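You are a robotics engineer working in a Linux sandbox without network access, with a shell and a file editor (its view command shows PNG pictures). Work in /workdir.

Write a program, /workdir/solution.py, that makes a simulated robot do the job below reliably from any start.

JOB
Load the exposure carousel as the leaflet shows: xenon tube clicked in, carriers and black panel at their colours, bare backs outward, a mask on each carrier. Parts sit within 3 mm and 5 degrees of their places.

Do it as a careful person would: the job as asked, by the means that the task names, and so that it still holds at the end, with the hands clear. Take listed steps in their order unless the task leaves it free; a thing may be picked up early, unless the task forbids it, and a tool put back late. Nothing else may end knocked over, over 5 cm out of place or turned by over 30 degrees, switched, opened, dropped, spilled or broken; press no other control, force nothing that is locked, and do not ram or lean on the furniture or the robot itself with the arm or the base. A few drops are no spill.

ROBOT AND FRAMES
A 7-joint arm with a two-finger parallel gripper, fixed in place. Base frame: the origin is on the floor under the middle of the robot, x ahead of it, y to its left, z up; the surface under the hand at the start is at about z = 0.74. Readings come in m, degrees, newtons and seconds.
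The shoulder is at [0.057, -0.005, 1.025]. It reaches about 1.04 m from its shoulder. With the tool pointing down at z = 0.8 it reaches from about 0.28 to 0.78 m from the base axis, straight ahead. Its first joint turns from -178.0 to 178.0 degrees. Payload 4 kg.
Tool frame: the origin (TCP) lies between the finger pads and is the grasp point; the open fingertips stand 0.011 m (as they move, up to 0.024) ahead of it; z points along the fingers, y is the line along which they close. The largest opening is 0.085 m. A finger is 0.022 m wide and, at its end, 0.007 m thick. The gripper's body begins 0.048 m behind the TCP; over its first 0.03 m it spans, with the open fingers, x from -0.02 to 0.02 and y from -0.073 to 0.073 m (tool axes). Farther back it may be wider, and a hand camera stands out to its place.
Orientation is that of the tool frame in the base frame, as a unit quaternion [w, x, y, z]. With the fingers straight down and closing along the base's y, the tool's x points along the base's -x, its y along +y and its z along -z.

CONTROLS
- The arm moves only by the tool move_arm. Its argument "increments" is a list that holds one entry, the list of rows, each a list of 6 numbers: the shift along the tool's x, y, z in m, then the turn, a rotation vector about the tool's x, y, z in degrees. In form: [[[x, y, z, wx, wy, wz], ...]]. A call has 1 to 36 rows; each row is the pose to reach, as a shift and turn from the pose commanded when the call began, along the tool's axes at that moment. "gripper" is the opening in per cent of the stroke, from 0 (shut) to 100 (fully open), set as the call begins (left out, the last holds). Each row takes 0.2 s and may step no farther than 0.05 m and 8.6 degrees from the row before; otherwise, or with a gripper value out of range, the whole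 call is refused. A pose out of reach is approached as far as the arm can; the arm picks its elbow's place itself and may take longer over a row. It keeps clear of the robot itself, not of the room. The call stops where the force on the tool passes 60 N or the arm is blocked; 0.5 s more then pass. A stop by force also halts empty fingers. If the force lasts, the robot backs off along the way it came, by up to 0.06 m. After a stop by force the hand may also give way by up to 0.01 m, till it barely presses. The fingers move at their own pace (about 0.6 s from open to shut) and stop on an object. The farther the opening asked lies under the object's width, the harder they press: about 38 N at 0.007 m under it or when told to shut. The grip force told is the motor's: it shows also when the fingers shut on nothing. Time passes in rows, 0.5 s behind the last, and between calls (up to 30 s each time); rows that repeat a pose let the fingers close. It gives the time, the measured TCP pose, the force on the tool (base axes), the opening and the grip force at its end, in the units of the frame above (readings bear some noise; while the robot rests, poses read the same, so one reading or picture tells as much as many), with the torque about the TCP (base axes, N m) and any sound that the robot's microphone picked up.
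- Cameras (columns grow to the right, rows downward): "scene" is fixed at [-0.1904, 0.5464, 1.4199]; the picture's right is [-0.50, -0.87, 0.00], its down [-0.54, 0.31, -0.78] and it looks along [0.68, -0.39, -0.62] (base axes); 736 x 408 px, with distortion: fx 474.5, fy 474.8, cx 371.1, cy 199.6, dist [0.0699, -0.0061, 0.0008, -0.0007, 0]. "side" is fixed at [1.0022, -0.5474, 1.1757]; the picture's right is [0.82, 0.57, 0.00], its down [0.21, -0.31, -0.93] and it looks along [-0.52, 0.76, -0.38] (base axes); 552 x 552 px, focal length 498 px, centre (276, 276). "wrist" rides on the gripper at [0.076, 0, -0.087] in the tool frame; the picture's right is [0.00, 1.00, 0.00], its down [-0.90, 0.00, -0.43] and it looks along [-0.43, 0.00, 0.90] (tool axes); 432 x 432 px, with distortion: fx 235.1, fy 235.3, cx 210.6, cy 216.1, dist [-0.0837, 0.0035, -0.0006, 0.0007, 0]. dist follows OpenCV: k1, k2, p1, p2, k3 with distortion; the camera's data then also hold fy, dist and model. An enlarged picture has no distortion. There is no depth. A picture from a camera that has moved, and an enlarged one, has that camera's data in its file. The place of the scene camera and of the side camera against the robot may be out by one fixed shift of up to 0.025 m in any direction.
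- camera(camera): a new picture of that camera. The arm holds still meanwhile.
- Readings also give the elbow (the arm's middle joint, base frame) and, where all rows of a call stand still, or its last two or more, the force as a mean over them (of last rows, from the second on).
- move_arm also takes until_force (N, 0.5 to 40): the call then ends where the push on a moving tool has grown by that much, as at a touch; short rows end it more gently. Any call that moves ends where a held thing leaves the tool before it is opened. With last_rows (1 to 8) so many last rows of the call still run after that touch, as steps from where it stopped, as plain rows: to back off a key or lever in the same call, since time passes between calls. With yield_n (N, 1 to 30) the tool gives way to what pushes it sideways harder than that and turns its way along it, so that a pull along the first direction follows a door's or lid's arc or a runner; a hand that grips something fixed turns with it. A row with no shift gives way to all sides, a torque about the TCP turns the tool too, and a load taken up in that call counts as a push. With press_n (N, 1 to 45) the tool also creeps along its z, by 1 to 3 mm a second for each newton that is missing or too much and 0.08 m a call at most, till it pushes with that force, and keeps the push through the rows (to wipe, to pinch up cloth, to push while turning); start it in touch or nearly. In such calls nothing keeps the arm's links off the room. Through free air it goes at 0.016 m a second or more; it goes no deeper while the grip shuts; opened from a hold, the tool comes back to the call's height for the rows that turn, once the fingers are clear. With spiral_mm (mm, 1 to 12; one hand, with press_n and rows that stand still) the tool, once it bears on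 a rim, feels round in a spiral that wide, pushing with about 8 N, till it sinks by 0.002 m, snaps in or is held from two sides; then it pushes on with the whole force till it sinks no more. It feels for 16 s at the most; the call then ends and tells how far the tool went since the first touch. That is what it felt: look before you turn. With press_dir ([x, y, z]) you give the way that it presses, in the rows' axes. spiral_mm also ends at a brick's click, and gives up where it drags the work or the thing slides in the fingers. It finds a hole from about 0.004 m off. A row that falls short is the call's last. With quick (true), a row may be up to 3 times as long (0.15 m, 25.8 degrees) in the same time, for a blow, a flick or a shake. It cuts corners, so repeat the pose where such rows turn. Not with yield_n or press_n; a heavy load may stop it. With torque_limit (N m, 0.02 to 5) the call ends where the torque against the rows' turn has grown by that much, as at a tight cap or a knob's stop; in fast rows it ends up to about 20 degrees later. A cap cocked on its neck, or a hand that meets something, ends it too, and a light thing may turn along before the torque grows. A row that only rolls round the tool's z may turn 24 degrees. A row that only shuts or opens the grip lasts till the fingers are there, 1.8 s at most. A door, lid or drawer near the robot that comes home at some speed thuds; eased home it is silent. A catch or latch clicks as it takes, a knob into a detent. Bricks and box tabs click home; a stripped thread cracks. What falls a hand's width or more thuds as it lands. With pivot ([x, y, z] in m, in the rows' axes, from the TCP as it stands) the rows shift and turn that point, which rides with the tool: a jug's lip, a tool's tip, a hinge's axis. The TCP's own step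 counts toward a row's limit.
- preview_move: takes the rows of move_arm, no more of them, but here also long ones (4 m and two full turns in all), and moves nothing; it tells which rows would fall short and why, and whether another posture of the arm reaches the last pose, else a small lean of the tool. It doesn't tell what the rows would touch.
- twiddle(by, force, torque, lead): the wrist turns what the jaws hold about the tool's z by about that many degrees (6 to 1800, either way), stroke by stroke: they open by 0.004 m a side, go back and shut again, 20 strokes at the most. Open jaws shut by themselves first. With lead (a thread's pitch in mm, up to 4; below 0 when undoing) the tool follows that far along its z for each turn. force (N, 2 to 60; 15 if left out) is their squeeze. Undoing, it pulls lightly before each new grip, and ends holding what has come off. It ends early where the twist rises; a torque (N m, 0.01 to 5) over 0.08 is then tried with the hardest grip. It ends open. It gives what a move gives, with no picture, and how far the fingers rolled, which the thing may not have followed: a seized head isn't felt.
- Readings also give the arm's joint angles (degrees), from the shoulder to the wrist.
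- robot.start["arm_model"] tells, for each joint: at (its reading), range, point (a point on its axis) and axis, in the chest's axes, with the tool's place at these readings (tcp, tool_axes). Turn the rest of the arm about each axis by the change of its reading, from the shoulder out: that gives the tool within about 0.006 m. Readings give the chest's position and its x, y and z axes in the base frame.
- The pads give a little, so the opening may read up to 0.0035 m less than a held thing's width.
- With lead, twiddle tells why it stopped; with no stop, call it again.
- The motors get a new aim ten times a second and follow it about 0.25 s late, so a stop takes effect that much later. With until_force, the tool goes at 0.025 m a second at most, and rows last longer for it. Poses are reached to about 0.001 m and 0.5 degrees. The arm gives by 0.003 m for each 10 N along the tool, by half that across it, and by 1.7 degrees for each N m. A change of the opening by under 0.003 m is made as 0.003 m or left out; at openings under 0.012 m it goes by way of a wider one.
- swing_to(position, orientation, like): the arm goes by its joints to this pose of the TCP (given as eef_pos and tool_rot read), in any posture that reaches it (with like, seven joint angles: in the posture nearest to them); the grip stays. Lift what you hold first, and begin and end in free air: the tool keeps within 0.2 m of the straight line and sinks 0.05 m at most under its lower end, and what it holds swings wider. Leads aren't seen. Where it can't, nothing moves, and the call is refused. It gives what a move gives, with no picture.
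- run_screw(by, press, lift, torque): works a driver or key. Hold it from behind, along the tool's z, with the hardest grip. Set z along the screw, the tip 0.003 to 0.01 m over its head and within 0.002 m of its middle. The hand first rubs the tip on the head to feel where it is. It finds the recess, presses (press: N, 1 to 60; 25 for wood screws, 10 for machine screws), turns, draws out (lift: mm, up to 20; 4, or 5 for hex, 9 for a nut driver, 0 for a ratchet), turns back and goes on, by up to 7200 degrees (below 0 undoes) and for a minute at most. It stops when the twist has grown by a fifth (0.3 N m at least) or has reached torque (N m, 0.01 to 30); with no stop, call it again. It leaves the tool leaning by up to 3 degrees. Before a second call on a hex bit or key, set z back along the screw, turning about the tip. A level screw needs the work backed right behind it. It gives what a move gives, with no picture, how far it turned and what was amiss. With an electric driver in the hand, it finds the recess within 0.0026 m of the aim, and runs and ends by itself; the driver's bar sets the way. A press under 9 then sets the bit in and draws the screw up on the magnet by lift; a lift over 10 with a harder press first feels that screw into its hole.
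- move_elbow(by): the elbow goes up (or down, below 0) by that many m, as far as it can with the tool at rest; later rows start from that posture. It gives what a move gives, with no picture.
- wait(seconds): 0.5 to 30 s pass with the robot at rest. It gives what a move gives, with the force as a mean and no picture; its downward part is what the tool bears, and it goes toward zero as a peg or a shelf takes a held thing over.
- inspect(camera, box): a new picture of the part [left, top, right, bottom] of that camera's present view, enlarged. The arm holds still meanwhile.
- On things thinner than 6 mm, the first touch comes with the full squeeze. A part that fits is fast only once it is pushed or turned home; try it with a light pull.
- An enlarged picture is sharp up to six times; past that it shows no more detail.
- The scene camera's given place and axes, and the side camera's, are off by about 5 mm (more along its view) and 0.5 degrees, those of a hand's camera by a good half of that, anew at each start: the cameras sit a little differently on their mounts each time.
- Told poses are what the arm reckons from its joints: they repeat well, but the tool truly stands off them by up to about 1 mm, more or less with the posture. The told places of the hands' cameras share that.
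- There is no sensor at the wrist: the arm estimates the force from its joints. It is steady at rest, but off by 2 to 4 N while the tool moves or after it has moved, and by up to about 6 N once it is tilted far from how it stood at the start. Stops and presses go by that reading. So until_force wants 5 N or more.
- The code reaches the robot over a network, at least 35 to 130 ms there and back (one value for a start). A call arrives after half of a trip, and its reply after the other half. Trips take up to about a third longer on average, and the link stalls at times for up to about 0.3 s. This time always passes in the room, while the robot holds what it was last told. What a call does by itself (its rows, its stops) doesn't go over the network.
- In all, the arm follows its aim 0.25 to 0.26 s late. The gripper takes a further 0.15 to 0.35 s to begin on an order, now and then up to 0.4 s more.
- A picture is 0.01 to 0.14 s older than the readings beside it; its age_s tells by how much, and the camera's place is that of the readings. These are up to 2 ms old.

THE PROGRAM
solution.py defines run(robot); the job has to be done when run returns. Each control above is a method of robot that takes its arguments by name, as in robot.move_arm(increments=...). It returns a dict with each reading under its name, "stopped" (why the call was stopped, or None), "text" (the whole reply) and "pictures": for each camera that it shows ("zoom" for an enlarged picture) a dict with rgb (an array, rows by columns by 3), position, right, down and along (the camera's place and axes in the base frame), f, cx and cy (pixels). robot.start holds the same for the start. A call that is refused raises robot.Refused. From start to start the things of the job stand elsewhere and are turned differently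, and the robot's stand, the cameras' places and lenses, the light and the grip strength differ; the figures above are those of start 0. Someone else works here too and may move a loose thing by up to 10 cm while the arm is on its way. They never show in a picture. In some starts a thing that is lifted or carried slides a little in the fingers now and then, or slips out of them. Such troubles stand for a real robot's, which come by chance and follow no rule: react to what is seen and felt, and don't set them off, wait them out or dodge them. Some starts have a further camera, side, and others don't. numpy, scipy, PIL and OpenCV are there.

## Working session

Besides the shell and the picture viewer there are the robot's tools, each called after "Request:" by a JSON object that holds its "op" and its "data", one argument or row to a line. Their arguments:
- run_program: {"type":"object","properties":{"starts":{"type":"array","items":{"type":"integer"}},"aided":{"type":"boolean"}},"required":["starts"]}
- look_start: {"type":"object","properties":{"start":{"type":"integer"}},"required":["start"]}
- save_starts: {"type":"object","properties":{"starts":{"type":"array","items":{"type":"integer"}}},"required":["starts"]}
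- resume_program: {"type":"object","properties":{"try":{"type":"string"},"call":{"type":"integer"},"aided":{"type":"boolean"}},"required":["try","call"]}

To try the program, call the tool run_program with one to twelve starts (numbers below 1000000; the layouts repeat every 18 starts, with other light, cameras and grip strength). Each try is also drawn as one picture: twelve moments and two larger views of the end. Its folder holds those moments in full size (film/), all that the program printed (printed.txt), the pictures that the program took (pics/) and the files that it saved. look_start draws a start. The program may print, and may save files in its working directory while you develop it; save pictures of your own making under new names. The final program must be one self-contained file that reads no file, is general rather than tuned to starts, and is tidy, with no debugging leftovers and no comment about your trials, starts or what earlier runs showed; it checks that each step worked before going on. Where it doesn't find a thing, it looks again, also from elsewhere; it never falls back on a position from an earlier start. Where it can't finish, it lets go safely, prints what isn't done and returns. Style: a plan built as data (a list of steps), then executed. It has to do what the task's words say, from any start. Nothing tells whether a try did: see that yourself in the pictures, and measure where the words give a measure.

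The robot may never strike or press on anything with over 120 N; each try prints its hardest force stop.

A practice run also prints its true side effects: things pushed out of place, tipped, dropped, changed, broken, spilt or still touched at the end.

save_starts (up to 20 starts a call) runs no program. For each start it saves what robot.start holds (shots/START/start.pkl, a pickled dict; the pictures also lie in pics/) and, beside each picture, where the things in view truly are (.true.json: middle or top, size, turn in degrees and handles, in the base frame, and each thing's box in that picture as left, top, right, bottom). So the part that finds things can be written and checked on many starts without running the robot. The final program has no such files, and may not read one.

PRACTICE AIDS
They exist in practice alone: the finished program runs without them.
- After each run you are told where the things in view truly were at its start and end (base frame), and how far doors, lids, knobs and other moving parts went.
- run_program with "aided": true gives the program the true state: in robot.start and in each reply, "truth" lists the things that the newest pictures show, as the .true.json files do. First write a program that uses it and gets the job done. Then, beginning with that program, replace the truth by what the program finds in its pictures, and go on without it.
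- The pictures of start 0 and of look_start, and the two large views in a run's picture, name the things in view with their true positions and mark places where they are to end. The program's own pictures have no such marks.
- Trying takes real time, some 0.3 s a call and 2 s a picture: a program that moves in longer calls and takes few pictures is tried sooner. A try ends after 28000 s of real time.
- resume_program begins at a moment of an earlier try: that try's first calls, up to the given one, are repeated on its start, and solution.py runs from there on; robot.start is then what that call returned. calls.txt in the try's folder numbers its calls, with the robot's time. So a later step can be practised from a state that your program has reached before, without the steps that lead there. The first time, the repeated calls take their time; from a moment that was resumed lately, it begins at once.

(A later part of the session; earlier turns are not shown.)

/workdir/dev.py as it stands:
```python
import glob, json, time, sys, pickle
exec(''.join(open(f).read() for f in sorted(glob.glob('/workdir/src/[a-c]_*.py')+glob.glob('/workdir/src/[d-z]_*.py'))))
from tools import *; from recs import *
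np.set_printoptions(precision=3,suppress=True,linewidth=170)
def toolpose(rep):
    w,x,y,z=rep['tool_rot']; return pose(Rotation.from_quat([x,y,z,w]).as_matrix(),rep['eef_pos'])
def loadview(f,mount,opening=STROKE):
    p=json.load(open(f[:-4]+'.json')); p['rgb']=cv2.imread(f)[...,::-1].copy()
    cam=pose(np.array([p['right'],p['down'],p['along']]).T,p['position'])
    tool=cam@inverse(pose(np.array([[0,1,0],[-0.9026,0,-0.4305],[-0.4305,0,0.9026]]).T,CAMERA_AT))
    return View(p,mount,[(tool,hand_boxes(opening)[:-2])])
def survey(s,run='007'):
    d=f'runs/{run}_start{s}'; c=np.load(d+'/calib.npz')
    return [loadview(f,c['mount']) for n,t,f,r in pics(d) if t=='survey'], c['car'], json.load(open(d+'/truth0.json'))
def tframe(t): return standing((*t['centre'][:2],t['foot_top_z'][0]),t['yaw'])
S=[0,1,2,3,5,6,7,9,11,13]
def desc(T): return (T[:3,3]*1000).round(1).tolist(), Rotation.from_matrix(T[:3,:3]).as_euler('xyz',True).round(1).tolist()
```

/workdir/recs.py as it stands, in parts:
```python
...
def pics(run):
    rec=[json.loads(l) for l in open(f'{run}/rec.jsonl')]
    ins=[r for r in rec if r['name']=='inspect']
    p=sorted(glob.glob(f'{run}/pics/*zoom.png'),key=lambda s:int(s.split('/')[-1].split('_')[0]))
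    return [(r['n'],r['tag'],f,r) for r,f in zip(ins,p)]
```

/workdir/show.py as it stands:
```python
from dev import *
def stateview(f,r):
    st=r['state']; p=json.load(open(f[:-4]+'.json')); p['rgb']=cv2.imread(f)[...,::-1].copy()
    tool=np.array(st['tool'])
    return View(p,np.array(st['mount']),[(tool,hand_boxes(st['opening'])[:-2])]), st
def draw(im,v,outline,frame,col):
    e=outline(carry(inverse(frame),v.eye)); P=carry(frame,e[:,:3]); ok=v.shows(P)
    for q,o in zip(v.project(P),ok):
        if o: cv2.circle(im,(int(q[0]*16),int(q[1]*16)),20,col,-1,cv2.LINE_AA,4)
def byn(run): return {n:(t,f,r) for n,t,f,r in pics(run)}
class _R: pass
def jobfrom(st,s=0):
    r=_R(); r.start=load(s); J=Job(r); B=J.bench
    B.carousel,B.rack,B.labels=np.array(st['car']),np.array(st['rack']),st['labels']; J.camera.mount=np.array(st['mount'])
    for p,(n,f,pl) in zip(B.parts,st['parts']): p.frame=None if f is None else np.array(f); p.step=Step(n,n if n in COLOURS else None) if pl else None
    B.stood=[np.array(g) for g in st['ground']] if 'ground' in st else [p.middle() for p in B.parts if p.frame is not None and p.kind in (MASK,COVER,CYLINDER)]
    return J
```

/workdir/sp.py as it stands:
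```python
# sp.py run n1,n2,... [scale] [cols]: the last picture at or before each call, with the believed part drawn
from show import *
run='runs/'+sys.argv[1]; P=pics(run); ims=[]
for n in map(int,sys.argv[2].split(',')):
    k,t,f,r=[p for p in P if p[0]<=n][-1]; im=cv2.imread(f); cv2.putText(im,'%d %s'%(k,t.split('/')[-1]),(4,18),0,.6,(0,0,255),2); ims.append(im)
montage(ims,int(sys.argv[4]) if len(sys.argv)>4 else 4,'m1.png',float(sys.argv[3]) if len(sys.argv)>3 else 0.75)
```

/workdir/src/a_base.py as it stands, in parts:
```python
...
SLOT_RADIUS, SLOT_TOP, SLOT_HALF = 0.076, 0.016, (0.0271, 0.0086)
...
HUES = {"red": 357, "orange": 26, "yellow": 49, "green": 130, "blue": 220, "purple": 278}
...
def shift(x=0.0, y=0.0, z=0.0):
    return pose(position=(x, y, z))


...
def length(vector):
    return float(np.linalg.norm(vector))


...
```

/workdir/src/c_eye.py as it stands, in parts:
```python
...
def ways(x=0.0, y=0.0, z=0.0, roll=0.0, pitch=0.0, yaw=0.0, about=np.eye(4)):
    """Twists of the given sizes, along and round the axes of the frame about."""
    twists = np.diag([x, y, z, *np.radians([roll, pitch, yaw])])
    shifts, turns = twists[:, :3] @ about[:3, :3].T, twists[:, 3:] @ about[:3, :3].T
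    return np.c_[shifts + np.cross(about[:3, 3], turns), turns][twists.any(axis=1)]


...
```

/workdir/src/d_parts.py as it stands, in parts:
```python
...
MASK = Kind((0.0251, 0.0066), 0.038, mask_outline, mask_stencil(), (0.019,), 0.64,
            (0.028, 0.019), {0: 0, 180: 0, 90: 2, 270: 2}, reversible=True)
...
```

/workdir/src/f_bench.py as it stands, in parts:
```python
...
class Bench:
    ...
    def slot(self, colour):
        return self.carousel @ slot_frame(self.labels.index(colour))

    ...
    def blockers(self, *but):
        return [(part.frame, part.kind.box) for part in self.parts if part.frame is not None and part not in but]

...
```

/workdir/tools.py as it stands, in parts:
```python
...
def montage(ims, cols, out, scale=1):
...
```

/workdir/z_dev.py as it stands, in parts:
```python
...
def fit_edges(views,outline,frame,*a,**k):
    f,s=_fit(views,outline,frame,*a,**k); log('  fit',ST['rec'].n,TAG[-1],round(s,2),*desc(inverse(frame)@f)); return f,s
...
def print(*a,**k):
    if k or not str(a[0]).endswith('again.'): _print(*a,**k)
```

```bash
cd /workdir; cat src/c_eye.py src/d_parts.py
```

```text
# ---------------------------------------------------------------- seeing

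class View:
    """An enlarged picture of the hand camera, with the things known to hide parts of it."""

    def __init__(self, picture, mount, blockers=()):
        self.rgb = np.asarray(picture["rgb"])
        self.image = cv2.GaussianBlur(self.rgb.astype(np.float32), (0, 0), 0.8)
        axes = np.array([picture["right"], picture["down"], picture["along"]]).T
        self.told = pose(Rotation.from_matrix(axes).as_matrix(), picture["position"])
        self.focal, self.centre = picture["f"], np.array([picture["cx"], picture["cy"]])
        self.blockers = list(blockers)
        self.set_mount(mount)

    def set_mount(self, mount):
        self.camera = self.told @ mount
        self.eye = self.camera[:3, 3]

    def depth(self, points):
        return (points - self.eye) @ self.camera[:3, 2]

    def project(self, points):
        local = (np.asarray(points) - self.eye) @ self.camera[:3, :3]
        return local[..., :2] / np.maximum(local[..., 2:], 1e-3) * self.focal + self.centre

    def on_level(self, pixels, z):
        flat = (np.asarray(pixels, float) - self.centre) / self.focal
        rays = np.concatenate([flat, np.ones_like(flat[..., :1])], axis=-1) @ self.camera[:3, :3].T
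        return self.eye + rays * (z - self.eye[2]) / np.minimum(rays[..., 2:], -1e-3)

    def shows(self, points, border=3):
        pixels = self.project(points)
        seen = ((pixels > border) & (pixels < np.array(self.rgb.shape[1::-1]) - 1 - border)).all(axis=-1)
        for frame, boxes in self.blockers:
            seen &= ~hidden_by(frame, boxes, self.eye, points)
        return seen

    def uncovered(self):
        """Which pixels nothing known stands in front of."""
        rows, columns = self.rgb.shape[:2]
        pixels = np.stack(np.meshgrid(np.arange(2, columns, 4), np.arange(2, rows, 4)), axis=-1)
        seen = self.shows(self.on_level(pixels.reshape(-1, 2), TABLE_Z), border=0).reshape(pixels.shape[:2])
        return cv2.resize(cv2.erode(seen.astype(np.uint8), None), (columns, rows), interpolation=cv2.INTER_NEAREST) > 0

    def sample(self, pixels, image=None):
        image = self.image if image is None else image
        where = [pixels[..., 1], pixels[..., 0]]
        if image.ndim == 2:
            return map_coordinates(image, where, order=1, mode="nearest")
        return np.stack([map_coordinates(image[..., k], where, order=1, mode="nearest") for k in range(3)], axis=-1)

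    def balanced(self):
        """The picture in units of the bench's own grey."""
        small = self.image[::4, ::4].reshape(-1, 3)
        plain = small[(np.ptp(small, axis=1) < 0.3 * small.max(axis=1)) & (small.max(axis=1) > 70)]
        return self.image / (np.median(plain, axis=0) if len(plain) > 50 else 170.0)

    @cached_property
    def edge_gaps(self):
        """For eight directions: how many pixels it is to the nearest edge that runs about that way."""
        level = np.log(self.image + 25)
        slopes = np.stack([cv2.Sobel(level, cv2.CV_32F, *order) for order in ((1, 0), (0, 1))])
        dx, dy = np.take_along_axis(slopes, np.hypot(*slopes).argmax(axis=2)[None, ..., None], axis=3)[..., 0]
        faint = max(0.06, 2.2 * np.median(np.hypot(dx, dy)))
        edges = cv2.Canny(*[(2000 * d).astype(np.int16) for d in (dx, dy)], 2000 * faint, 3600 * faint, L2gradient=True) > 0
        runs = np.arctan2(dx, -dy) * 8 / np.pi
        return np.array([cv2.distanceTransform((~edges | (np.abs((runs - k + 4) % 8 - 4) > 0.9)).astype(np.uint8), cv2.DIST_L2, 3)
                         for k in range(8)])

    def across(self, edges):
        """Each edge sample's pixel, its normal in the picture, and the length of a pixel there."""
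        pixels = self.project(edges[:, :3])
        tangents = unit(self.project(edges[:, :3] + 1e-4 * edges[:, 3:]) - pixels)
        return pixels, np.c_[-tangents[:, 1], tangents[:, 0]], self.depth(edges[:, :3]) / self.focal

    def steps(self, pixels, normals, reach, image=None):
        """Brightness steps along the normals: their offsets in pixels and their strengths."""
        offsets = np.arange(-reach - 2, reach + 2.1, 0.7)
        tangents = np.c_[normals[:, 1], -normals[:, 0]]
        spots = (pixels[:, None, None] + normals[:, None, None] * offsets[:, None, None]
                 + tangents[:, None, None] * np.array([-3.0, -1.5, 0.0, 1.5, 3.0])[:, None])
        profile = self.sample(spots, image).mean(axis=2)
        change = profile[:, 2:] - profile[:, :-2]
        slope = np.abs(change) if change.ndim == 2 else np.linalg.norm(change, axis=2) / np.sqrt(3)
        before, here, after = slope[:, :-2], slope[:, 1:-1], slope[:, 2:]
        exact = offsets[2:-2] + 0.35 * np.clip((before - after) / (before - 2 * here + after - 1e-9), -1, 1)
        return exact, np.where((here >= before) & (here > after), here, 0.0)


class EdgeMatch:
    """Edge samples of a model in some views, the steps found near them, and how they move with the pose."""

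    def __init__(self, views, outline, frame, freedom, reach):
        slopes, offsets, weights = [np.zeros((0, len(freedom)))], [np.zeros((0, 12))], [np.zeros((0, 12))]
        for view in views:
            local = outline(carry(inverse(frame), view.eye))
            local = local[view.shows(carry(frame, local[:, :3]))]
            if not len(local):
                continue
            pixels, normals, size = view.across(carry_edges(frame, local))
            moved = [view.project(carry(frame @ twist(0.01 * way), local[:, :3])) for way in freedom]
            slope = np.stack([np.sum((m - pixels) * normals, axis=1) * size * 100 for m in moved], axis=1)
            where, strength = view.steps(pixels, normals, max(4.0, reach / np.median(size)))
            best = np.argsort(-strength, axis=1)[:, :12]
            strength = np.take_along_axis(strength, best, axis=1)
            slopes.append(slope)
            offsets.append(np.take_along_axis(where, best, axis=1) * size[:, None])
            weights.append(strength ** 2 / (strength ** 2 + 3.5 ** 2) * (0.75 + 0.25 * strength / (strength + 15)))
        self.slopes, self.offsets, self.weights = np.vstack(slopes), np.vstack(offsets), np.vstack(weights)

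    def likeliest(self, changes, blur):
        """Of many changes of the pose, the one that puts most samples on a step."""
        ladder = np.arange(-0.03, 0.03, blur / 2)
        table = (self.weights[..., None] * np.exp(-0.5 * ((self.offsets[..., None] - ladder) / blur) ** 2)).max(axis=1)
        rungs = np.clip(np.rint((changes @ self.slopes.T + 0.03) / (blur / 2)).astype(int), 0, len(ladder) - 1)
        return changes[np.argmax(table[np.arange(len(table)), rungs].sum(axis=1))]

    def nearest(self, change, blur):
        misses = self.offsets - (self.slopes @ change)[:, None]
        weights = self.weights * np.exp(-0.5 * (misses / blur) ** 2)
        rows, best = np.arange(len(misses)), weights.argmax(axis=1)
        return misses[rows, best], weights[rows, best]


def fit_edges(views, outline, frame, search, slack=()):
    """Fit a model's edges to the views.

    search and slack are twists in the model's frame: the first are searched through to their full
    size, the second only give a little. Returns the pose and the share of the edges that were found.
    """
    search = np.array(search, float).reshape(-1, 6)
    freedom = np.vstack([search, np.array(slack, float).reshape(-1, 6)])
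    extent = np.abs(EdgeMatch(views, outline, frame, search, 0.0).slopes)
    if len(extent) < 12:
        return frame, 0.0
    extent = np.percentile(extent, 95, axis=0)
    for share in (1.0, 0.25):
        counts = np.clip(np.ceil(share * extent / 0.0004), 1, 13).astype(int)
        changes = np.array(list(product(*[np.linspace(-share, share, 2 * n + 1) for n in counts])))
        match = EdgeMatch(views, outline, frame, search, min(0.025, share * extent.sum() + 0.001))
        if len(match.slopes) < 12:
            return frame, 0.0
        blur = max(0.0003, 0.7 * (share * extent / counts).max())
        frame = frame @ twist(match.likeliest(changes, blur) @ search)
    stiffness = np.r_[np.full(len(search), 0.0001), np.full(len(freedom) - len(search), 0.0006)] ** 2
    match, change = EdgeMatch(views, outline, frame, freedom, 0.002), np.zeros(len(freedom))
    for blur in (0.0004, 0.0004, 0.0003, 0.0003, 0.0002, 0.0002, 0.0002):
        misses, weights = match.nearest(change, blur)
        weighted = match.slopes.T * weights
        change += np.linalg.solve(weighted @ match.slopes + np.diag(stiffness), weighted @ misses - stiffness * change)
    return frame @ twist(change @ freedom), float(match.nearest(change, 0.0003)[1].sum() / max(12, len(match.slopes)))


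def ways(x=0.0, y=0.0, z=0.0, roll=0.0, pitch=0.0, yaw=0.0, about=np.eye(4)):
    """Twists of the given sizes, along and round the axes of the frame about."""
    twists = np.diag([x, y, z, *np.radians([roll, pitch, yaw])])
    shifts, turns = twists[:, :3] @ about[:3, :3].T, twists[:, 3:] @ about[:3, :3].T
    return np.c_[shifts + np.cross(about[:3, 3], turns), turns][twists.any(axis=1)]


def tint(colours):
    """Colours as points of the hue circle, as far out as they are saturated."""
    r, g, b = np.moveaxis(colours, -1, 0)
    return (r - (g + b) / 2 + 1j * np.sqrt(0.75) * (g - b)) / (colours.max(axis=-1) + 0.15)


def unlikeness(colours):
    """How far each balanced colour is from each of COLOURS."""
    tints = tint(colours)[..., None]
    off = np.abs(np.angle(tints * np.exp(-1j * np.radians(list(HUES.values())))))
    coloured = np.minimum(off / np.radians(45), 1.5) + np.clip(1 - np.abs(tints) / 0.2, 0, 1)
    black = np.clip(np.abs(tints) / 0.2 - 0.4, 0, 1.5) + np.clip(colours.mean(axis=-1, keepdims=True) * 2 - 1.1, 0, 1)
    return np.concatenate([coloured, black], axis=-1)


def name_colours(colours):
    """Give each of seven colours a name of its own; also tells the worst mismatch."""
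    costs = unlikeness(np.array(colours))
    rows, columns = linear_sum_assignment(costs)
    return [COLOURS[c] for c in columns], costs[rows, columns].max()


def colour_at(views, points):
    """The median balanced colour of the points in the views that show them, or None."""
    found = [view.sample(view.project(points[view.shows(points)]), view.balanced()) for view in views]
    found = np.vstack(found)
    return np.median(found, axis=0) if len(found) else None


def slot_frame(index):
    """Where a carrier stands in the carousel's frame, its back outward."""
    return turn("z", index * 360 / 7) @ shift(y=SLOT_RADIUS)


def label_points(index):
    return carry(turn("z", index * 360 / 7), [(x, y, 0) for x in (-0.009, 0, 0.009) for y in (0.096, 0.099)])


def label_edges():
    corners = [(-LABEL_HALF, LABEL_IN + 0.006, 0), (-LABEL_HALF, LABEL_OUT, 0),
               (LABEL_HALF, LABEL_OUT, 0), (LABEL_HALF, LABEL_IN + 0.006, 0)]
    return np.vstack([segment(*corners[i:i + 2], count) for i, count in enumerate((4, 8, 4))])


def carousel_outline(eye):
    mouth = [rectangle(SLOT_HALF[0] - inset, SLOT_HALF[1] - inset, SLOT_TOP, 6, 3) for inset in (0, 0.0025)]
    one = np.vstack([label_edges(), carry_edges(shift(y=SLOT_RADIUS), np.vstack(mouth))])
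    return np.vstack([carry_edges(turn("z", i * 360 / 7), one) for i in range(7)]
                     + [circle(SOCKET_RADIUS, SOCKET_TOP - 0.0005, 24)])


def spot_carousel(views, level):
    """The carousel's rough pose from its ring of coloured labels, or None."""
    radius, best, best_cost = 0.098, None, 0.75
    for view in views:
        tints = tint(view.balanced())
        count, _, stats, middles = cv2.connectedComponentsWithStats((np.abs(tints) > 0.16).astype(np.uint8))
        spots = view.on_level(middles, level)
        areas = stats[:, 4] * (view.depth(spots) / view.focal) ** 2
        spots = spots[(areas > 8e-5) & (areas < 1.2e-3)]
        flat = spots[:, 0] + 1j * spots[:, 1]
        for (a, b), sense in product(combinations(flat, 2), (1, -1)):
            if not 0.072 < abs(a - b) < 0.098:
                continue
            corner = np.exp(sense * 2j * np.pi * np.arange(7) / 7)
            centre = (a * corner[1] - b) / (corner[1] - 1)
            gaps = np.abs(centre + (a - centre) * corner[:, None] - flat)
            hit = gaps.min(axis=1) < 0.02
            if hit.sum() < 4:
                continue
            (centre, spoke), *_ = np.linalg.lstsq(np.c_[np.ones(7), corner][hit], flat[gaps.argmin(axis=1)][hit], rcond=None)
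            frame = standing((centre.real, centre.imag, level), np.degrees(np.angle(spoke)) - 90)
            labels = [carry(frame, label_points(i)) for i in range(7)]
            if abs(abs(spoke) - radius) > 0.008 or not view.shows(np.vstack(labels)).all():
                continue
            cost = np.sort(unlikeness(np.array([colour_at([view], p) for p in labels])).min(axis=0))[-2]
            if cost - 0.05 * hit.sum() < best_cost:
                best, best_cost = frame, cost - 0.05 * hit.sum()
    return best


def calibrate(views, carousel):
    """Fit the carousel's place on the bench and the camera's error on its mount to the labels."""
    edges = np.vstack([carry_edges(turn("z", i * 360 / 7), label_edges()) for i in range(7)])
    darkness = [view.image.min(axis=2) for view in views]
    values = np.zeros(9)
    loose = np.array([0.02, 0.02, 0.1, 0.003, 0.003, 0.006, 0.006, 0.006, 0.006])

    def arrange(values):
        for view in views:
            view.set_mount(twist(values[3:]))
        return carousel @ twist(np.r_[values[:2], 0, 0, 0, values[2]])

    def misses(values, found):
        points = carry(arrange(values), edges[:, :3])
        return np.concatenate([np.sum((view.project(points[ok]) - pixels) * normals, axis=1) * size / 0.0003
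                               for view, (ok, pixels, normals, size) in zip(views, found)] + [3 * values / loose])

    for reach in (0.009, 0.006, 0.004, 0.002, 0.0015):
        placed, found = carry_edges(arrange(values), edges), []
        for view, image in zip(views, darkness):
            pixels, normals, size = view.across(placed)
            where, strength = view.steps(pixels, normals, reach / np.median(size), image)
            ahead = normals[:, None] * 1.5
            spots = pixels[:, None] + normals[:, None] * where[..., None]
            strength *= view.sample(spots - ahead, image) > view.sample(spots + ahead, image)
            best = np.arange(len(pixels)), strength.argmax(axis=1)
            ok = view.shows(placed[:, :3]) & (strength[best] > 12)
            found.append((ok, spots[best][ok], normals[ok], size[ok]))
        values = least_squares(misses, values, args=(found,), loss="cauchy", x_scale=loose).x
    agreed = np.sum(np.abs(misses(values, found)[:-len(values)]) < 2.5) / (len(edges) * len(views))
    return arrange(values), twist(values[3:]), agreed
# ---------------------------------------------------------------- the parts

def tube_outline(eye):
    return np.vstack([circle(0.0075, 0.112, 28), flanks(eye, 0.008, 0.095, 0.110, 6), flanks(eye, 0.008, 0.001, 0.024, 5),
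                      *[near_half(circle(0.0079, z, 20), eye) for z in (0.0, 0.025, 0.094)]])


def cylinder_outline(eye):
    return np.vstack([circle(0.027, 0.125, 48), circle(0.024, 0.125, 48), flanks(eye, 0.027, 0.0, 0.120, 16),
                      near_half(circle(0.027, 0.0, 48), eye)])


def cover_dots():
    return [0.015 * heading(45 * i)[:2] for i in range(8)]


def cover_outline(eye):
    return np.vstack([circle(0.0274, 0.020, 48)] + [circle(0.003, 0.020, 8, dot) for dot in cover_dots()])


def top_outline(eye):
    """The rim of a carrier's top. An end that is seen from right above blends with what is under it, and is left out."""
    sides = [segment((-0.019, y, 0.12), (0.019, y, 0.12), 14) for y in (-0.0038, 0.0038)]
    return np.vstack(sides + [segment((x, -0.002, 0.12), (x, 0.002, 0.12), 8) for x in (-0.0213, 0.0213) if abs(eye[0] - x) > 0.012])


def carrier_outline(eye):
    head = box_edges(eye, 0.022, 0.0038, 0.12 - HEAD, 0.118, 0.003)
    body = box_edges(eye, 0.0225, 0.004, 0.0, 0.12 - HEAD, 0.004)
    upright = np.abs(body[:, 5]) > 0.5
    return np.vstack([top_outline(eye), head[head[:, 2] < 0.1179], body[upright][::2], body[~upright & (body[:, 2] < 0.05)]])


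def mask_outline(eye):
    edges = [box_edges(eye, 0.0251, 0.0066, 0.0, 0.038, 0.003)]
    edges += [rectangle(0.0241, 0.0056, z, 12, 4) for z, facing in ((0.038, eye[2] > 0.038), (0.0, eye[2] < 0)) if facing]
    return np.vstack(edges)


def stencil(samples, first, second, sign):
    """Rows of an edge sample, the normals of two faces, and 1 within a part, -1 just round it or 0 on its edge.

    A row counts in those views that see just one of its two faces.
    """
    return np.c_[samples, np.tile([*first, *second, sign], (len(samples), 1))]


def prism_stencil(half, corners, low, high, signs=(1, 0, -1), floor=True):
    rows = []
    normals = [heading(360 * i / corners) for i in range(corners + 1)]
    for sign in signs:
        size, bottom, top = np.array([*half, 0]) - sign * 0.002, low + sign * 0.002, high - sign * 0.002
        feet = [(a + b) / (1 + a @ b) * size for a, b in zip(normals, normals[1:])]
        for i, foot in enumerate(feet):
            uprights = segment(foot + bottom * UP, foot + top * UP, 2 + int((high - low) / 0.02))
            rows.append(stencil(uprights, normals[i], normals[i + 1], sign))
            across = segment(feet[i - 1], foot, 1 + int(length(foot - feet[i - 1]) / 0.011), 0.2)
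            for z, face in ((top, UP), (bottom, -UP))[:1 + floor]:
                rows.append(stencil(carry_edges(shift(z=z), across), normals[i], face, sign))
    return np.vstack(rows)


def face_stencil(samples, normal, sign):
    return stencil(samples, normal, (0, 0, 0), sign)


def fabric_border(y, inset):
    half, low, high = FABRIC
    border = rectangle(half - inset, (high - low) / 2 - inset, 0, 3, 5)
    return carry_edges(shift(y=y, z=(low + high) / 2) @ turn("x", 90), border)


def tube_stencil():
    return np.vstack([prism_stencil((0.0077, 0.0077), 8, 0, 0.025), prism_stencil((0.0077, 0.0077), 8, 0.094, 0.112, [0]),
                      *[stencil(segment(0.007 * heading(a + 22.5) + 0.03 * UP, 0.007 * heading(a + 22.5) + 0.09 * UP, 4),
                                heading(a), heading(a + 45), 0) for a in range(0, 360, 45)]])


def cover_stencil():
    blanks = np.vstack([circle(0.007, 0.02, 8), circle(0.015, 0.02, 16)[1::2], circle(0.0225, 0.02, 8)])
    return np.vstack([face_stencil(circle(0.015, 0.02, 8), UP, 1), face_stencil(blanks, UP, -1),
                      prism_stencil((0.0265, 0.0265), 12, COVER_PLUG, 0.02, [0]), face_stencil(circle(0.0217, 0, 24), -UP, 0)])


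def carrier_stencil():
    half, front, back = (0.0225, 0.004), (0, -1, 0), (0, 1, 0)
    return np.vstack([HEAD_STENCIL, prism_stencil(half, 4, 0, 0.120 - HEAD, [0]), face_stencil(fabric_border(0.004, 0.004), back, -1),
                      *[face_stencil(fabric_border(-0.004, 0.0024 * sign), front, sign) for sign in (1, 0, -1)]])


def mask_stencil():
    half, rows = np.array([0.0251, 0.0066, 0.019]), [prism_stencil((0.0251, 0.0066), 4, 0, 0.038, (1, -1))]
    for axis, sense in product(range(3), (1, -1)):
        order = np.roll([0, 1, 2], 2 - axis)
        border = rectangle(*half[order[:2]], sense * half[axis], *(1 + half[order[:2]] // 0.007).astype(int))
        rows.append(face_stencil(carry_edges(pose(np.eye(3)[:, order], (0, 0, 0.019)), border), sense * np.eye(3)[axis], 0))
    return np.vstack(rows)


HEAD_STENCIL = prism_stencil((0.0225, 0.004), 4, 0.120 - HEAD, 0.120, floor=False)


@dataclass(eq=False)
class Kind:
    """The shape of a part, how it is recognised and how it may be held."""
    half: tuple
    height: float
    outline: object
    stencil: np.ndarray
    spots: tuple            # the heights on its axis where it catches the eye
    sure: float             # the score from which a find counts as certain
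    holds: tuple            # the heights on its axis where it may be gripped; the first while it stands
    sides: dict             # bearings of the camera, in the part's frame, for a grip, and their costs
    rests: tuple = (0, 90)  # the tilts in which it is looked for all over the bench
    round: bool = False
    reversible: bool = False

    def __post_init__(self):
        self.shell = round_shell(self.half[0], self.height) if self.round else box_shell(*self.half, self.height)
        self.box = np.array([[(-self.half[0], -self.half[1], 0), (*self.half, self.height)]])
        self.pivot = self.spots[0] * UP
        self.flips = [np.eye(4), shift(z=self.height) @ turn("x", 180)][:1 + self.reversible]

    def pinches(self, upright):
        """Where the fingers may close on it: a frame with its y across the pads, the width there, and a cost."""
        for spot, side in product(self.holds[:1] if upright else self.holds, self.sides):
            yield (standing(spot * UP, side), 2 * self.half[0 if self.round or side % 180 else 1],
                   self.sides[side] + 4 * (spot != self.holds[0]))
        if not upright and self.height < 0.07:
            for side in (90, 270):
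                yield shift(z=self.height / 2) @ turn("y", 90) @ turn("z", side), self.height, 8

    def rolled_level(self, frame):
        """A round part's pose spun about its own axis until its x axis is level."""
        return frame @ turn("z", bearing(frame[2]) + 90) if self.round and abs(frame[2, 2]) < 0.9 else frame

    def contour(self, eye):
        """The edges that show from eye, whichever way the part lies."""
        rows = self.stencil[self.stencil[:, 12] == 0]
        facing = [np.sum((eye - rows[:, :3]) * normals, axis=1) > 0 for normals in (rows[:, 6:9], rows[:, 9:12])]
        return rows[facing[0] != facing[1], :6]


ALL_ROUND = dict.fromkeys(range(0, 360, 30), 0)
TUBE = Kind((0.008, 0.008), 0.112, tube_outline, tube_stencil(), (0.0125, 0.103), 0.56,
            (0.104, 0.012), ALL_ROUND, round=True)
CYLINDER = Kind((0.027, 0.027), 0.125, cylinder_outline, prism_stencil((0.0265, 0.0265), 12, 0, 0.125), (0.0625, 0.025),
                0.58, (0.109, 0.0625), ALL_ROUND, round=True, reversible=True)
COVER = Kind((0.028, 0.028), 0.020, cover_outline, cover_stencil(), (0.020,), 0.72,
             (0.020, 0.013), ALL_ROUND, (0, 180), round=True)
CARRIER = Kind((0.0225, 0.004), 0.120, carrier_outline, carrier_stencil(), (0.113, 0.097, 0.040), 0.59,
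               (0.102, 0.080, 0.060, 0.035, 0.014), {90: 0, 270: 2, 0: 16, 180: 16}, (90,))
MASK = Kind((0.0251, 0.0066), 0.038, mask_outline, mask_stencil(), (0.019,), 0.64,
            (0.028, 0.019), {0: 0, 180: 0, 90: 2, 270: 2}, reversible=True)
KINDS = {"tube": TUBE, "cylinder": CYLINDER, "cover": COVER, "mask": MASK, **dict.fromkeys(COLOURS, CARRIER)}
PAD = 0.010                     # from the spot that is gripped to the fingertips


@dataclass(eq=False)
class Part:
    name: str
    frame: np.ndarray = None    # None while its place is not known
    last: np.ndarray = None     # where it was when it got lost
    step: object = None         # the step that it has fulfilled

    @property
    def kind(self):
        return KINDS[self.name]

    def middle(self):
        return carry(self.frame, (0, 0, self.kind.height / 2))

    def shell(self):
        return carry(self.frame, self.kind.shell)

    def upright(self):
        return self.frame[2, 2] > 0.995

    def approach(self, tool, opening, height):
        """The tool's pose drawn up, in the plane of the pads, until the hand is that high over the part."""
        way = UP - tool[2, 1] * tool[:3, 1]
        return shift(*way * (self.shell()[:, 2].max() + height - lowest(tool, opening)) / way[2]) @ tool

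    def lose(self, spot):
        self.frame, self.last, self.step = None, np.array([*spot[:2], TABLE_Z]), None


def grip_frame(pads, width, tilt):
    """The tool's pose for a pinch."""
    return pads @ pointing_down(0, tilt) @ shift(z=PAD - fingertip(width))
```

```bash
cd /workdir; cat > t46.py <<'E'
from show import *
neg=[];pos=[]
for run in sorted(glob.glob('runs/015_*')):
    for n,t,f,r in pics(run):
        if not t.endswith('sits_right'): continue
        a=t.split('/')[0].split('>')
        if a[0] in HUES: colour=a[0]; L=neg
        elif a[0]=='mask': colour=a[1]; L=pos
        else: continue
        J=jobfrom(r['state']); B=J.bench; seat=B.slot(colour)@shift(z=SLOT_TOP)
        v=stateview(f,r)[0]
        but=[p for p in B.parts if p.frame is not None and p.kind is MASK and length(p.frame[:3,3]-seat[:3,3])<0.01]
        for p in B.parts:
            if p.name==colour: p.frame=B.slot(colour)
        v.blockers+=B.blockers(*but)
        g,s=fit_edges([v],MASK.outline,seat,ways(0.003,0.003),ways(z=0.0005))
        L.append((round(s,2),round(1000*length(g[:3,3]-seat[:3,3]),1),run[14:],n))
print(len(neg),sorted(neg)[::-1][:8]); print(len(pos),sorted(pos)[:8])
E
python3 t46.py
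```

```text
78 [(0.46, 3.7, '111', 381), (0.45, 3.5, '102', 413), (0.45, 3.3, '105', 468), (0.43, 3.4, '105', 305), (0.42, 3.7, '104', 340), (0.42, 3.6, '108', 363), (0.42, 3.5, '110', 304), (0.42, 3.3, '103', 219)]
73 [(0.45, 0.5, '108', 865), (0.5, 0.5, '108', 658), (0.6, 1.2, '103', 606), (0.63, 0.5, '104', 763), (0.63, 0.8, '108', 656), (0.64, 1.1, '107', 605), (0.64, 1.1, '110', 407), (0.65, 0.5, '103', 575)]
```

```bash
cd /workdir; cat src/e_find.py | sed -n 1,140p
```

```text
# ---------------------------------------------------------------- finding

def ramp(values, zero, one):
    return np.clip((values - zero) / (one - zero), 0, 1)


def surround(bright, size):
    """The brightness with all dark spots under that many pixels filled in."""
    return cv2.morphologyEx(bright, cv2.MORPH_CLOSE, np.ones((int(size) | 1,) * 2, np.uint8)) + 0.01


def cue(view, name):
    """How much each pixel looks like the named part: 0 to 1, or NaN where the hand is in the way."""
    colours = view.balanced()
    r, g, b = np.moveaxis(colours + 0.02, -1, 0)
    bright, grey = colours.max(axis=2), ramp(np.abs(tint(colours)), 0.24, 0.14)
    scale = view.focal / (view.eye[2] - TABLE_Z)
    if name in ("mask", "black"):
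        likeness = ramp(bright / np.minimum(surround(bright, 0.075 * scale), 1), 0.75, 0.5) * grey
        if name == "mask":
            likeness = np.maximum(likeness, ramp(b / r, 1.05, 1.11) * ramp(bright, 1.15, 1.0) * grey)
    elif name == "cylinder":
        likeness = ramp(1 - r / g, 0.015, 0.055) * ramp(b / g, 1.03, 1.0) * grey
    elif name == "tube":
        ground = cv2.medianBlur(np.clip(100 * bright, 0, 255).astype(np.uint8), int(0.05 * scale) | 1) / 100 + 0.1
        likeness = ramp((bright + 0.1) / ground, 1.05, 1.2) * grey
    elif name == "cover":
        ground = surround(bright, 0.014 * scale)
        likeness = ramp(bright / ground, 0.85, 0.55) * ramp(ground, 0.4, 0.6)
    else:
        likeness = ramp(unlikeness(colours)[..., COLOURS.index(name)], 0.5, 0.25) * ramp(np.abs(tint(colours)), *((0.27, 0.37) if name == "blue" else (0.15, 0.22)))
    return np.pad(np.where(view.uncovered(), likeness, np.nan), 1, constant_values=np.nan).astype(np.float32)


class Terrain:
    """What a loose part can rest on: the floor, a function of the place, and the known things, a cloud of points."""
    CELL = 0.004

    def __init__(self, floor, things):
        self.floor, self.corner = floor, things[:, :2].min(axis=0) - 5 * self.CELL
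        self.tops = np.full((np.ptp(things[:, :2], axis=0) / self.CELL).astype(int) + 11, TABLE_Z)
        np.maximum.at(self.tops, self.cells(things), things[:, 2])
        self.tops = maximum_filter(self.tops, 3)

    def cells(self, points):
        cells = np.clip(np.rint((points[..., :2] - self.corner) / self.CELL), 0, np.array(self.tops.shape) - 1).astype(int)
        return cells[..., 0], cells[..., 1]

    def doubt(self, kind, frames):
        """What speaks against each pose: that the part sinks in, floats, would tip over, or stands on its head."""
        shells = kind.shell[::5] @ frames[:, :3, :3].transpose(0, 2, 1) + frames[:, None, :3, 3]
        sunk = (self.floor(shells, -0.004) - shells[..., 2]).max(axis=1)
        heights = shells[..., 2] - self.tops[self.cells(shells)]
        afloat = np.maximum(0.0, heights.min(axis=1))
        spans = (shells - shells.mean(axis=1, keepdims=True)) @ np.array([heading(angle) for angle in range(0, 360, 30)]).T
        unborne = -np.where((heights < afloat[:, None] + 0.006)[..., None], spans, -1.0).max(axis=1).min(axis=1)
        headlong = ramp(frames[:, 2, 2], -0.4, -0.8) * (kind in (CARRIER, TUBE))
        return (20 * np.maximum(0, sunk - 0.001) + 0.2 * ramp(afloat, 0.003, 0.02) + 0.12 * ramp(unborne, 0.004, 0.016)
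                + 0.08 * headlong)


class Evidence:
    """What several views show of one kind of part."""

    def __init__(self, views, name, terrain=None):
        self.views, self.cues, self.terrain = views, [cue(view, name) for view in views], terrain

    def discount(self, shell):
        for view, likeness in zip(self.views, self.cues):
            weights = np.ones_like(likeness)
            cv2.fillConvexPoly(weights, cv2.convexHull(np.rint(view.project(shell) + 1).astype(np.int32)), 0.35)
            likeness *= weights

    def readings(self, points):
        for view, likeness in zip(self.views, self.cues):
            pixels = np.clip(view.project(points) + 1.5, 0, np.array(likeness.shape[::-1]) - 1).astype(int)
            yield view, likeness[pixels[..., 1], pixels[..., 0]]

    def lay(self, stencil, frames):
        """Lay a stencil at each pose. For each view: the points, which of them count, and the likeness there."""
        points, first, second = stencil[:, :3], stencil[:, 6:9], stencil[:, 9:12]
        placed = points @ frames[:, :3, :3].transpose(0, 2, 1) + frames[:, None, :3, 3]
        for view, values in self.readings(placed):
            eyes = np.einsum("nij,ni->nj", frames[:, :3, :3], view.eye - frames[:, :3, 3])
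            counts = (eyes @ first.T > np.sum(points * first, axis=1)) != (eyes @ second.T > np.sum(points * second, axis=1))
            yield view, placed, counts, values

    def match(self, stencil, frames):
        """For each pose: the likeness within the part's outline less that just round it, over the views."""
        stencil, scores = stencil[stencil[:, 12] != 0], []
        for _, _, counts, values in self.lay(stencil, frames):
            seen = counts & ~np.isnan(values)
            inside, outside = (np.where(seen & side, values, 0).sum(axis=1) / np.maximum((seen & side).sum(axis=1), 1)
                               for side in (stencil[:, 12] > 0, stencil[:, 12] < 0))
            scores.append(np.where(seen.sum(axis=1) > 0.8 * counts.sum(axis=1), inside - outside, np.nan))
        return np.nansum(scores, axis=0) / np.maximum(np.sum(~np.isnan(scores), axis=0), 2)

    def trace(self, stencil, frames, blur):
        """For each pose: the share of the part's outline that has an edge within about blur of it."""
        stencil, found, seen, whole = stencil[stencil[:, 12] == 0], 0.0, 0, 0
        ahead = 1e-3 * stencil[:, 3:6] @ frames[:, :3, :3].transpose(0, 2, 1)
        for view, placed, counts, values in self.lay(stencil, frames):
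            rows, columns = np.nonzero(counts & ~np.isnan(values))
            points = placed[rows, columns]
            pixels = view.project(points)
            runs = np.rint(np.angle(on_plane(view.project(points + ahead[rows, columns]) - pixels)) * 8 / np.pi).astype(int) % 8
            gaps = view.edge_gaps[runs, (pixels[:, 1] + 0.5).astype(int), (pixels[:, 0] + 0.5).astype(int)]
            found += np.bincount(rows, 1 / (1 + (gaps * view.depth(points) / view.focal / blur) ** 2), len(frames))
            seen, whole = seen + np.bincount(rows, minlength=len(frames)), np.maximum(whole, counts.sum(axis=1))
        return found / np.maximum(seen, 2 * whole + 1)

    def fits(self, kind, frames, blur):
        """How well each pose explains the views, by colour and by edges, and is one that the part could rest in."""
        share = 0.5 if kind in (CARRIER, CYLINDER) else 0.25
        return (share * self.match(kind.stencil, frames) + (1 - share) * self.trace(kind.stencil, frames, blur)
                - self.terrain.doubt(kind, frames))

    def blobs(self, centre, radius, levels, count):
        """The points on the levels where the likeness stands out most in all views."""
        ticks, reliefs = np.arange(-radius, radius, 0.003), []
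        grid = np.stack(np.meshgrid(centre[0] + ticks, centre[1] + ticks, levels, indexing="ij"), axis=-1)
        for layer in np.moveaxis(grid, 2, 0):
            values = np.array([values for _, values in self.readings(layer)])
            agreed = np.where(np.sum(~np.isnan(values), axis=0) >= 2, np.nan_to_num(values, nan=1.0).min(axis=0), 0)
            reliefs.append(cv2.GaussianBlur(agreed, (0, 0), 4) - cv2.GaussianBlur(agreed, (0, 0), 10))
        relief = np.stack(reliefs, axis=-1)
        peaks = (relief == maximum_filter(relief, (7, 7, 3))) & (relief > 0.01)
        return grid[peaks][np.argsort(-relief[peaks])[:count]]


def climb(score, frames, pivot, freedom, rounds=14, brood=12):
    """Improve each of many poses by ever smaller random shifts and turns about its pivot."""
    dice = np.random.default_rng(0)
    scores = score(frames)
    for size in np.geomspace(1, 0.12, rounds):
        steps = dice.normal(size=(len(frames) * brood, 6)) * freedom * size
        young = np.repeat(frames, brood, axis=0)
        middles = young[:, :3, :3] @ pivot + young[:, :3, 3]
        young[:, :3, :3] = Rotation.from_rotvec(steps[:, 3:]).as_matrix() @ young[:, :3, :3]
        young[:, :3, 3] = middles + steps[:, :3] - young[:, :3, :3] @ pivot
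```

```bash
cd /workdir; python3 sp.py 015_start111 381,600 0.7 4; python3 - <<'E'
import sys; sys.path.insert(0,'/workdir')
from show import *
ims=[]
for run,ns in (('015_start111',[381]),('015_start102',[413]),('015_start108',[865,658,656]),('015_start103',[606])):
    d=byn('runs/'+run)
    for n in ns: ims.append(cv2.imread(d[n][1]))
montage(ims,3,'m1.png',0.8)
E
```

```text
(no output)
```

View /workdir/m1.png

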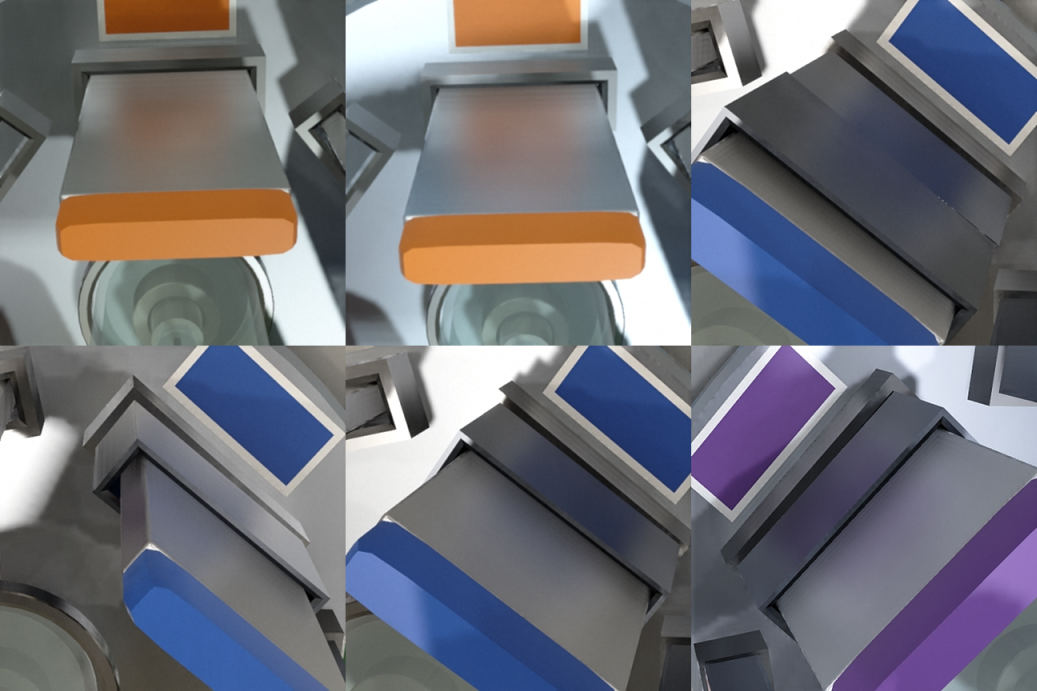

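```bash
cd /workdir; cat > t46.py <<'E'
from show import *
import pickle
D=[]
for run in sorted(glob.glob('runs/01[345]_*')):
    for n,t,f,r in pics(run):
        if not t.endswith('sits_right'): continue
        a=t.split('/')[0].split('>')
        if a[0] in HUES: colour=a[0]; L=0
        elif a[0]=='mask' and len(a)>1: colour=a[1]; L=1
        else: continue
        J=jobfrom(r['state']); B=J.bench; seat=B.slot(colour)@shift(z=SLOT_TOP)
        v=stateview(f,r)[0]
        but=[p for p in B.parts if p.frame is not None and p.kind is MASK and length(p.frame[:3,3]-seat[:3,3])<0.01]
        for p in B.parts:
            if p.name==colour: p.frame=B.slot(colour)
        v.blockers+=B.blockers(*but)
        R=[]
        for o,w in ((MASK.outline,ways(0.003,0.003)),(MASK.outline,ways(0.002,0.0012)),(lambda e:(lambda x:x[x[:,2]>0.02])(MASK.outline(e)),ways(0.003,0.002)),(lambda e:(lambda x:x[x[:,2]>0.02])(MASK.outline(e)),ways(0.002,0.0012))):
            g,s=fit_edges([v],o,seat,w,ways(z=0.0005)); R.append((round(s,2),round(1000*length(g[:3,3]-seat[:3,3]),1)))
        D.append((L,run[5:8]+'_'+run[14:],n,R))
for k in range(4):
    neg=sorted([(*d[3][k],d[1],d[2]) for d in D if not d[0]])[::-1]; pos=sorted([(*d[3][k],d[1],d[2]) for d in D if d[0]])
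    print(k,len(neg),neg[:3],[x for x in neg if x[1]<2.2][:3]); print('  ',len(pos),pos[:5],sorted(pos,key=lambda x:-x[1])[:4])
E
python3 t46.py
```

```text
0 130 [(0.48, 2.7, '013_12', 576), (0.46, 3.7, '015_111', 381), (0.45, 3.9, '013_12', 345)] [(0.36, 1.6, '013_12', 578), (0.34, 0.8, '013_3', 465)]
   102 [(0.45, 0.5, '015_108', 865), (0.5, 0.5, '015_108', 658), (0.58, 0.8, '013_2', 759), (0.6, 1.2, '015_103', 606), (0.63, 0.5, '015_104', 763)] [(0.79, 2.5, '015_100', 507), (0.87, 2.3, '015_108', 494), (0.69, 2.1, '015_105', 619), (0.74, 2.0, '015_107', 570)]
1 130 [(0.44, 2.4, '013_12', 576), (0.39, 2.8, '013_0', 614), (0.39, 2.7, '013_12', 772)] [(0.36, 1.6, '013_12', 578), (0.36, 0.9, '013_8', 713), (0.35, 1.5, '015_110', 273)]
   102 [(0.43, 1.1, '015_110', 476), (0.45, 0.5, '015_108', 865), (0.5, 0.4, '015_108', 658), (0.55, 1.7, '015_100', 507), (0.58, 0.8, '013_2', 759)] [(0.87, 2.3, '015_108', 494), (0.7, 2.1, '015_105', 619), (0.74, 2.0, '015_107', 570), (0.74, 2.0, '015_110', 512)]
2 130 [(0.41, 2.7, '013_12', 576), (0.35, 3.4, '013_12', 578), (0.33, 4.7, '015_108', 258)] [(0.25, 1.8, '013_14', 768), (0.25, 1.3, '013_3', 465), (0.24, 1.5, '013_14', 609)]
   102 [(0.33, 0.6, '015_108', 865), (0.59, 0.8, '013_2', 759), (0.61, 0.7, '015_107', 605), (0.61, 0.8, '015_108', 656), (0.61, 1.9, '015_103', 606)] [(0.78, 2.5, '015_100', 507), (0.63, 2.3, '015_101', 565), (0.88, 2.3, '015_108', 494), (0.73, 2.1, '015_105', 619)]
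3 130 [(0.38, 0.7, '013_12', 576), (0.32, 4.0, '015_108', 258), (0.31, 1.8, '013_12', 578)] [(0.38, 0.7, '013_12', 576), (0.31, 1.8, '013_12', 578), (0.24, 1.8, '013_14', 768)]
   102 [(0.33, 0.6, '015_108', 865), (0.59, 0.8, '013_2', 759), (0.6, 1.2, '015_103', 606), (0.61, 0.7, '015_107', 605), (0.61, 0.8, '015_108', 656)] [(0.88, 2.3, '015_108', 494), (0.73, 2.1, '015_105', 619), (0.67, 2.0, '015_107', 570), (0.75, 2.0, '015_110', 512)]
```

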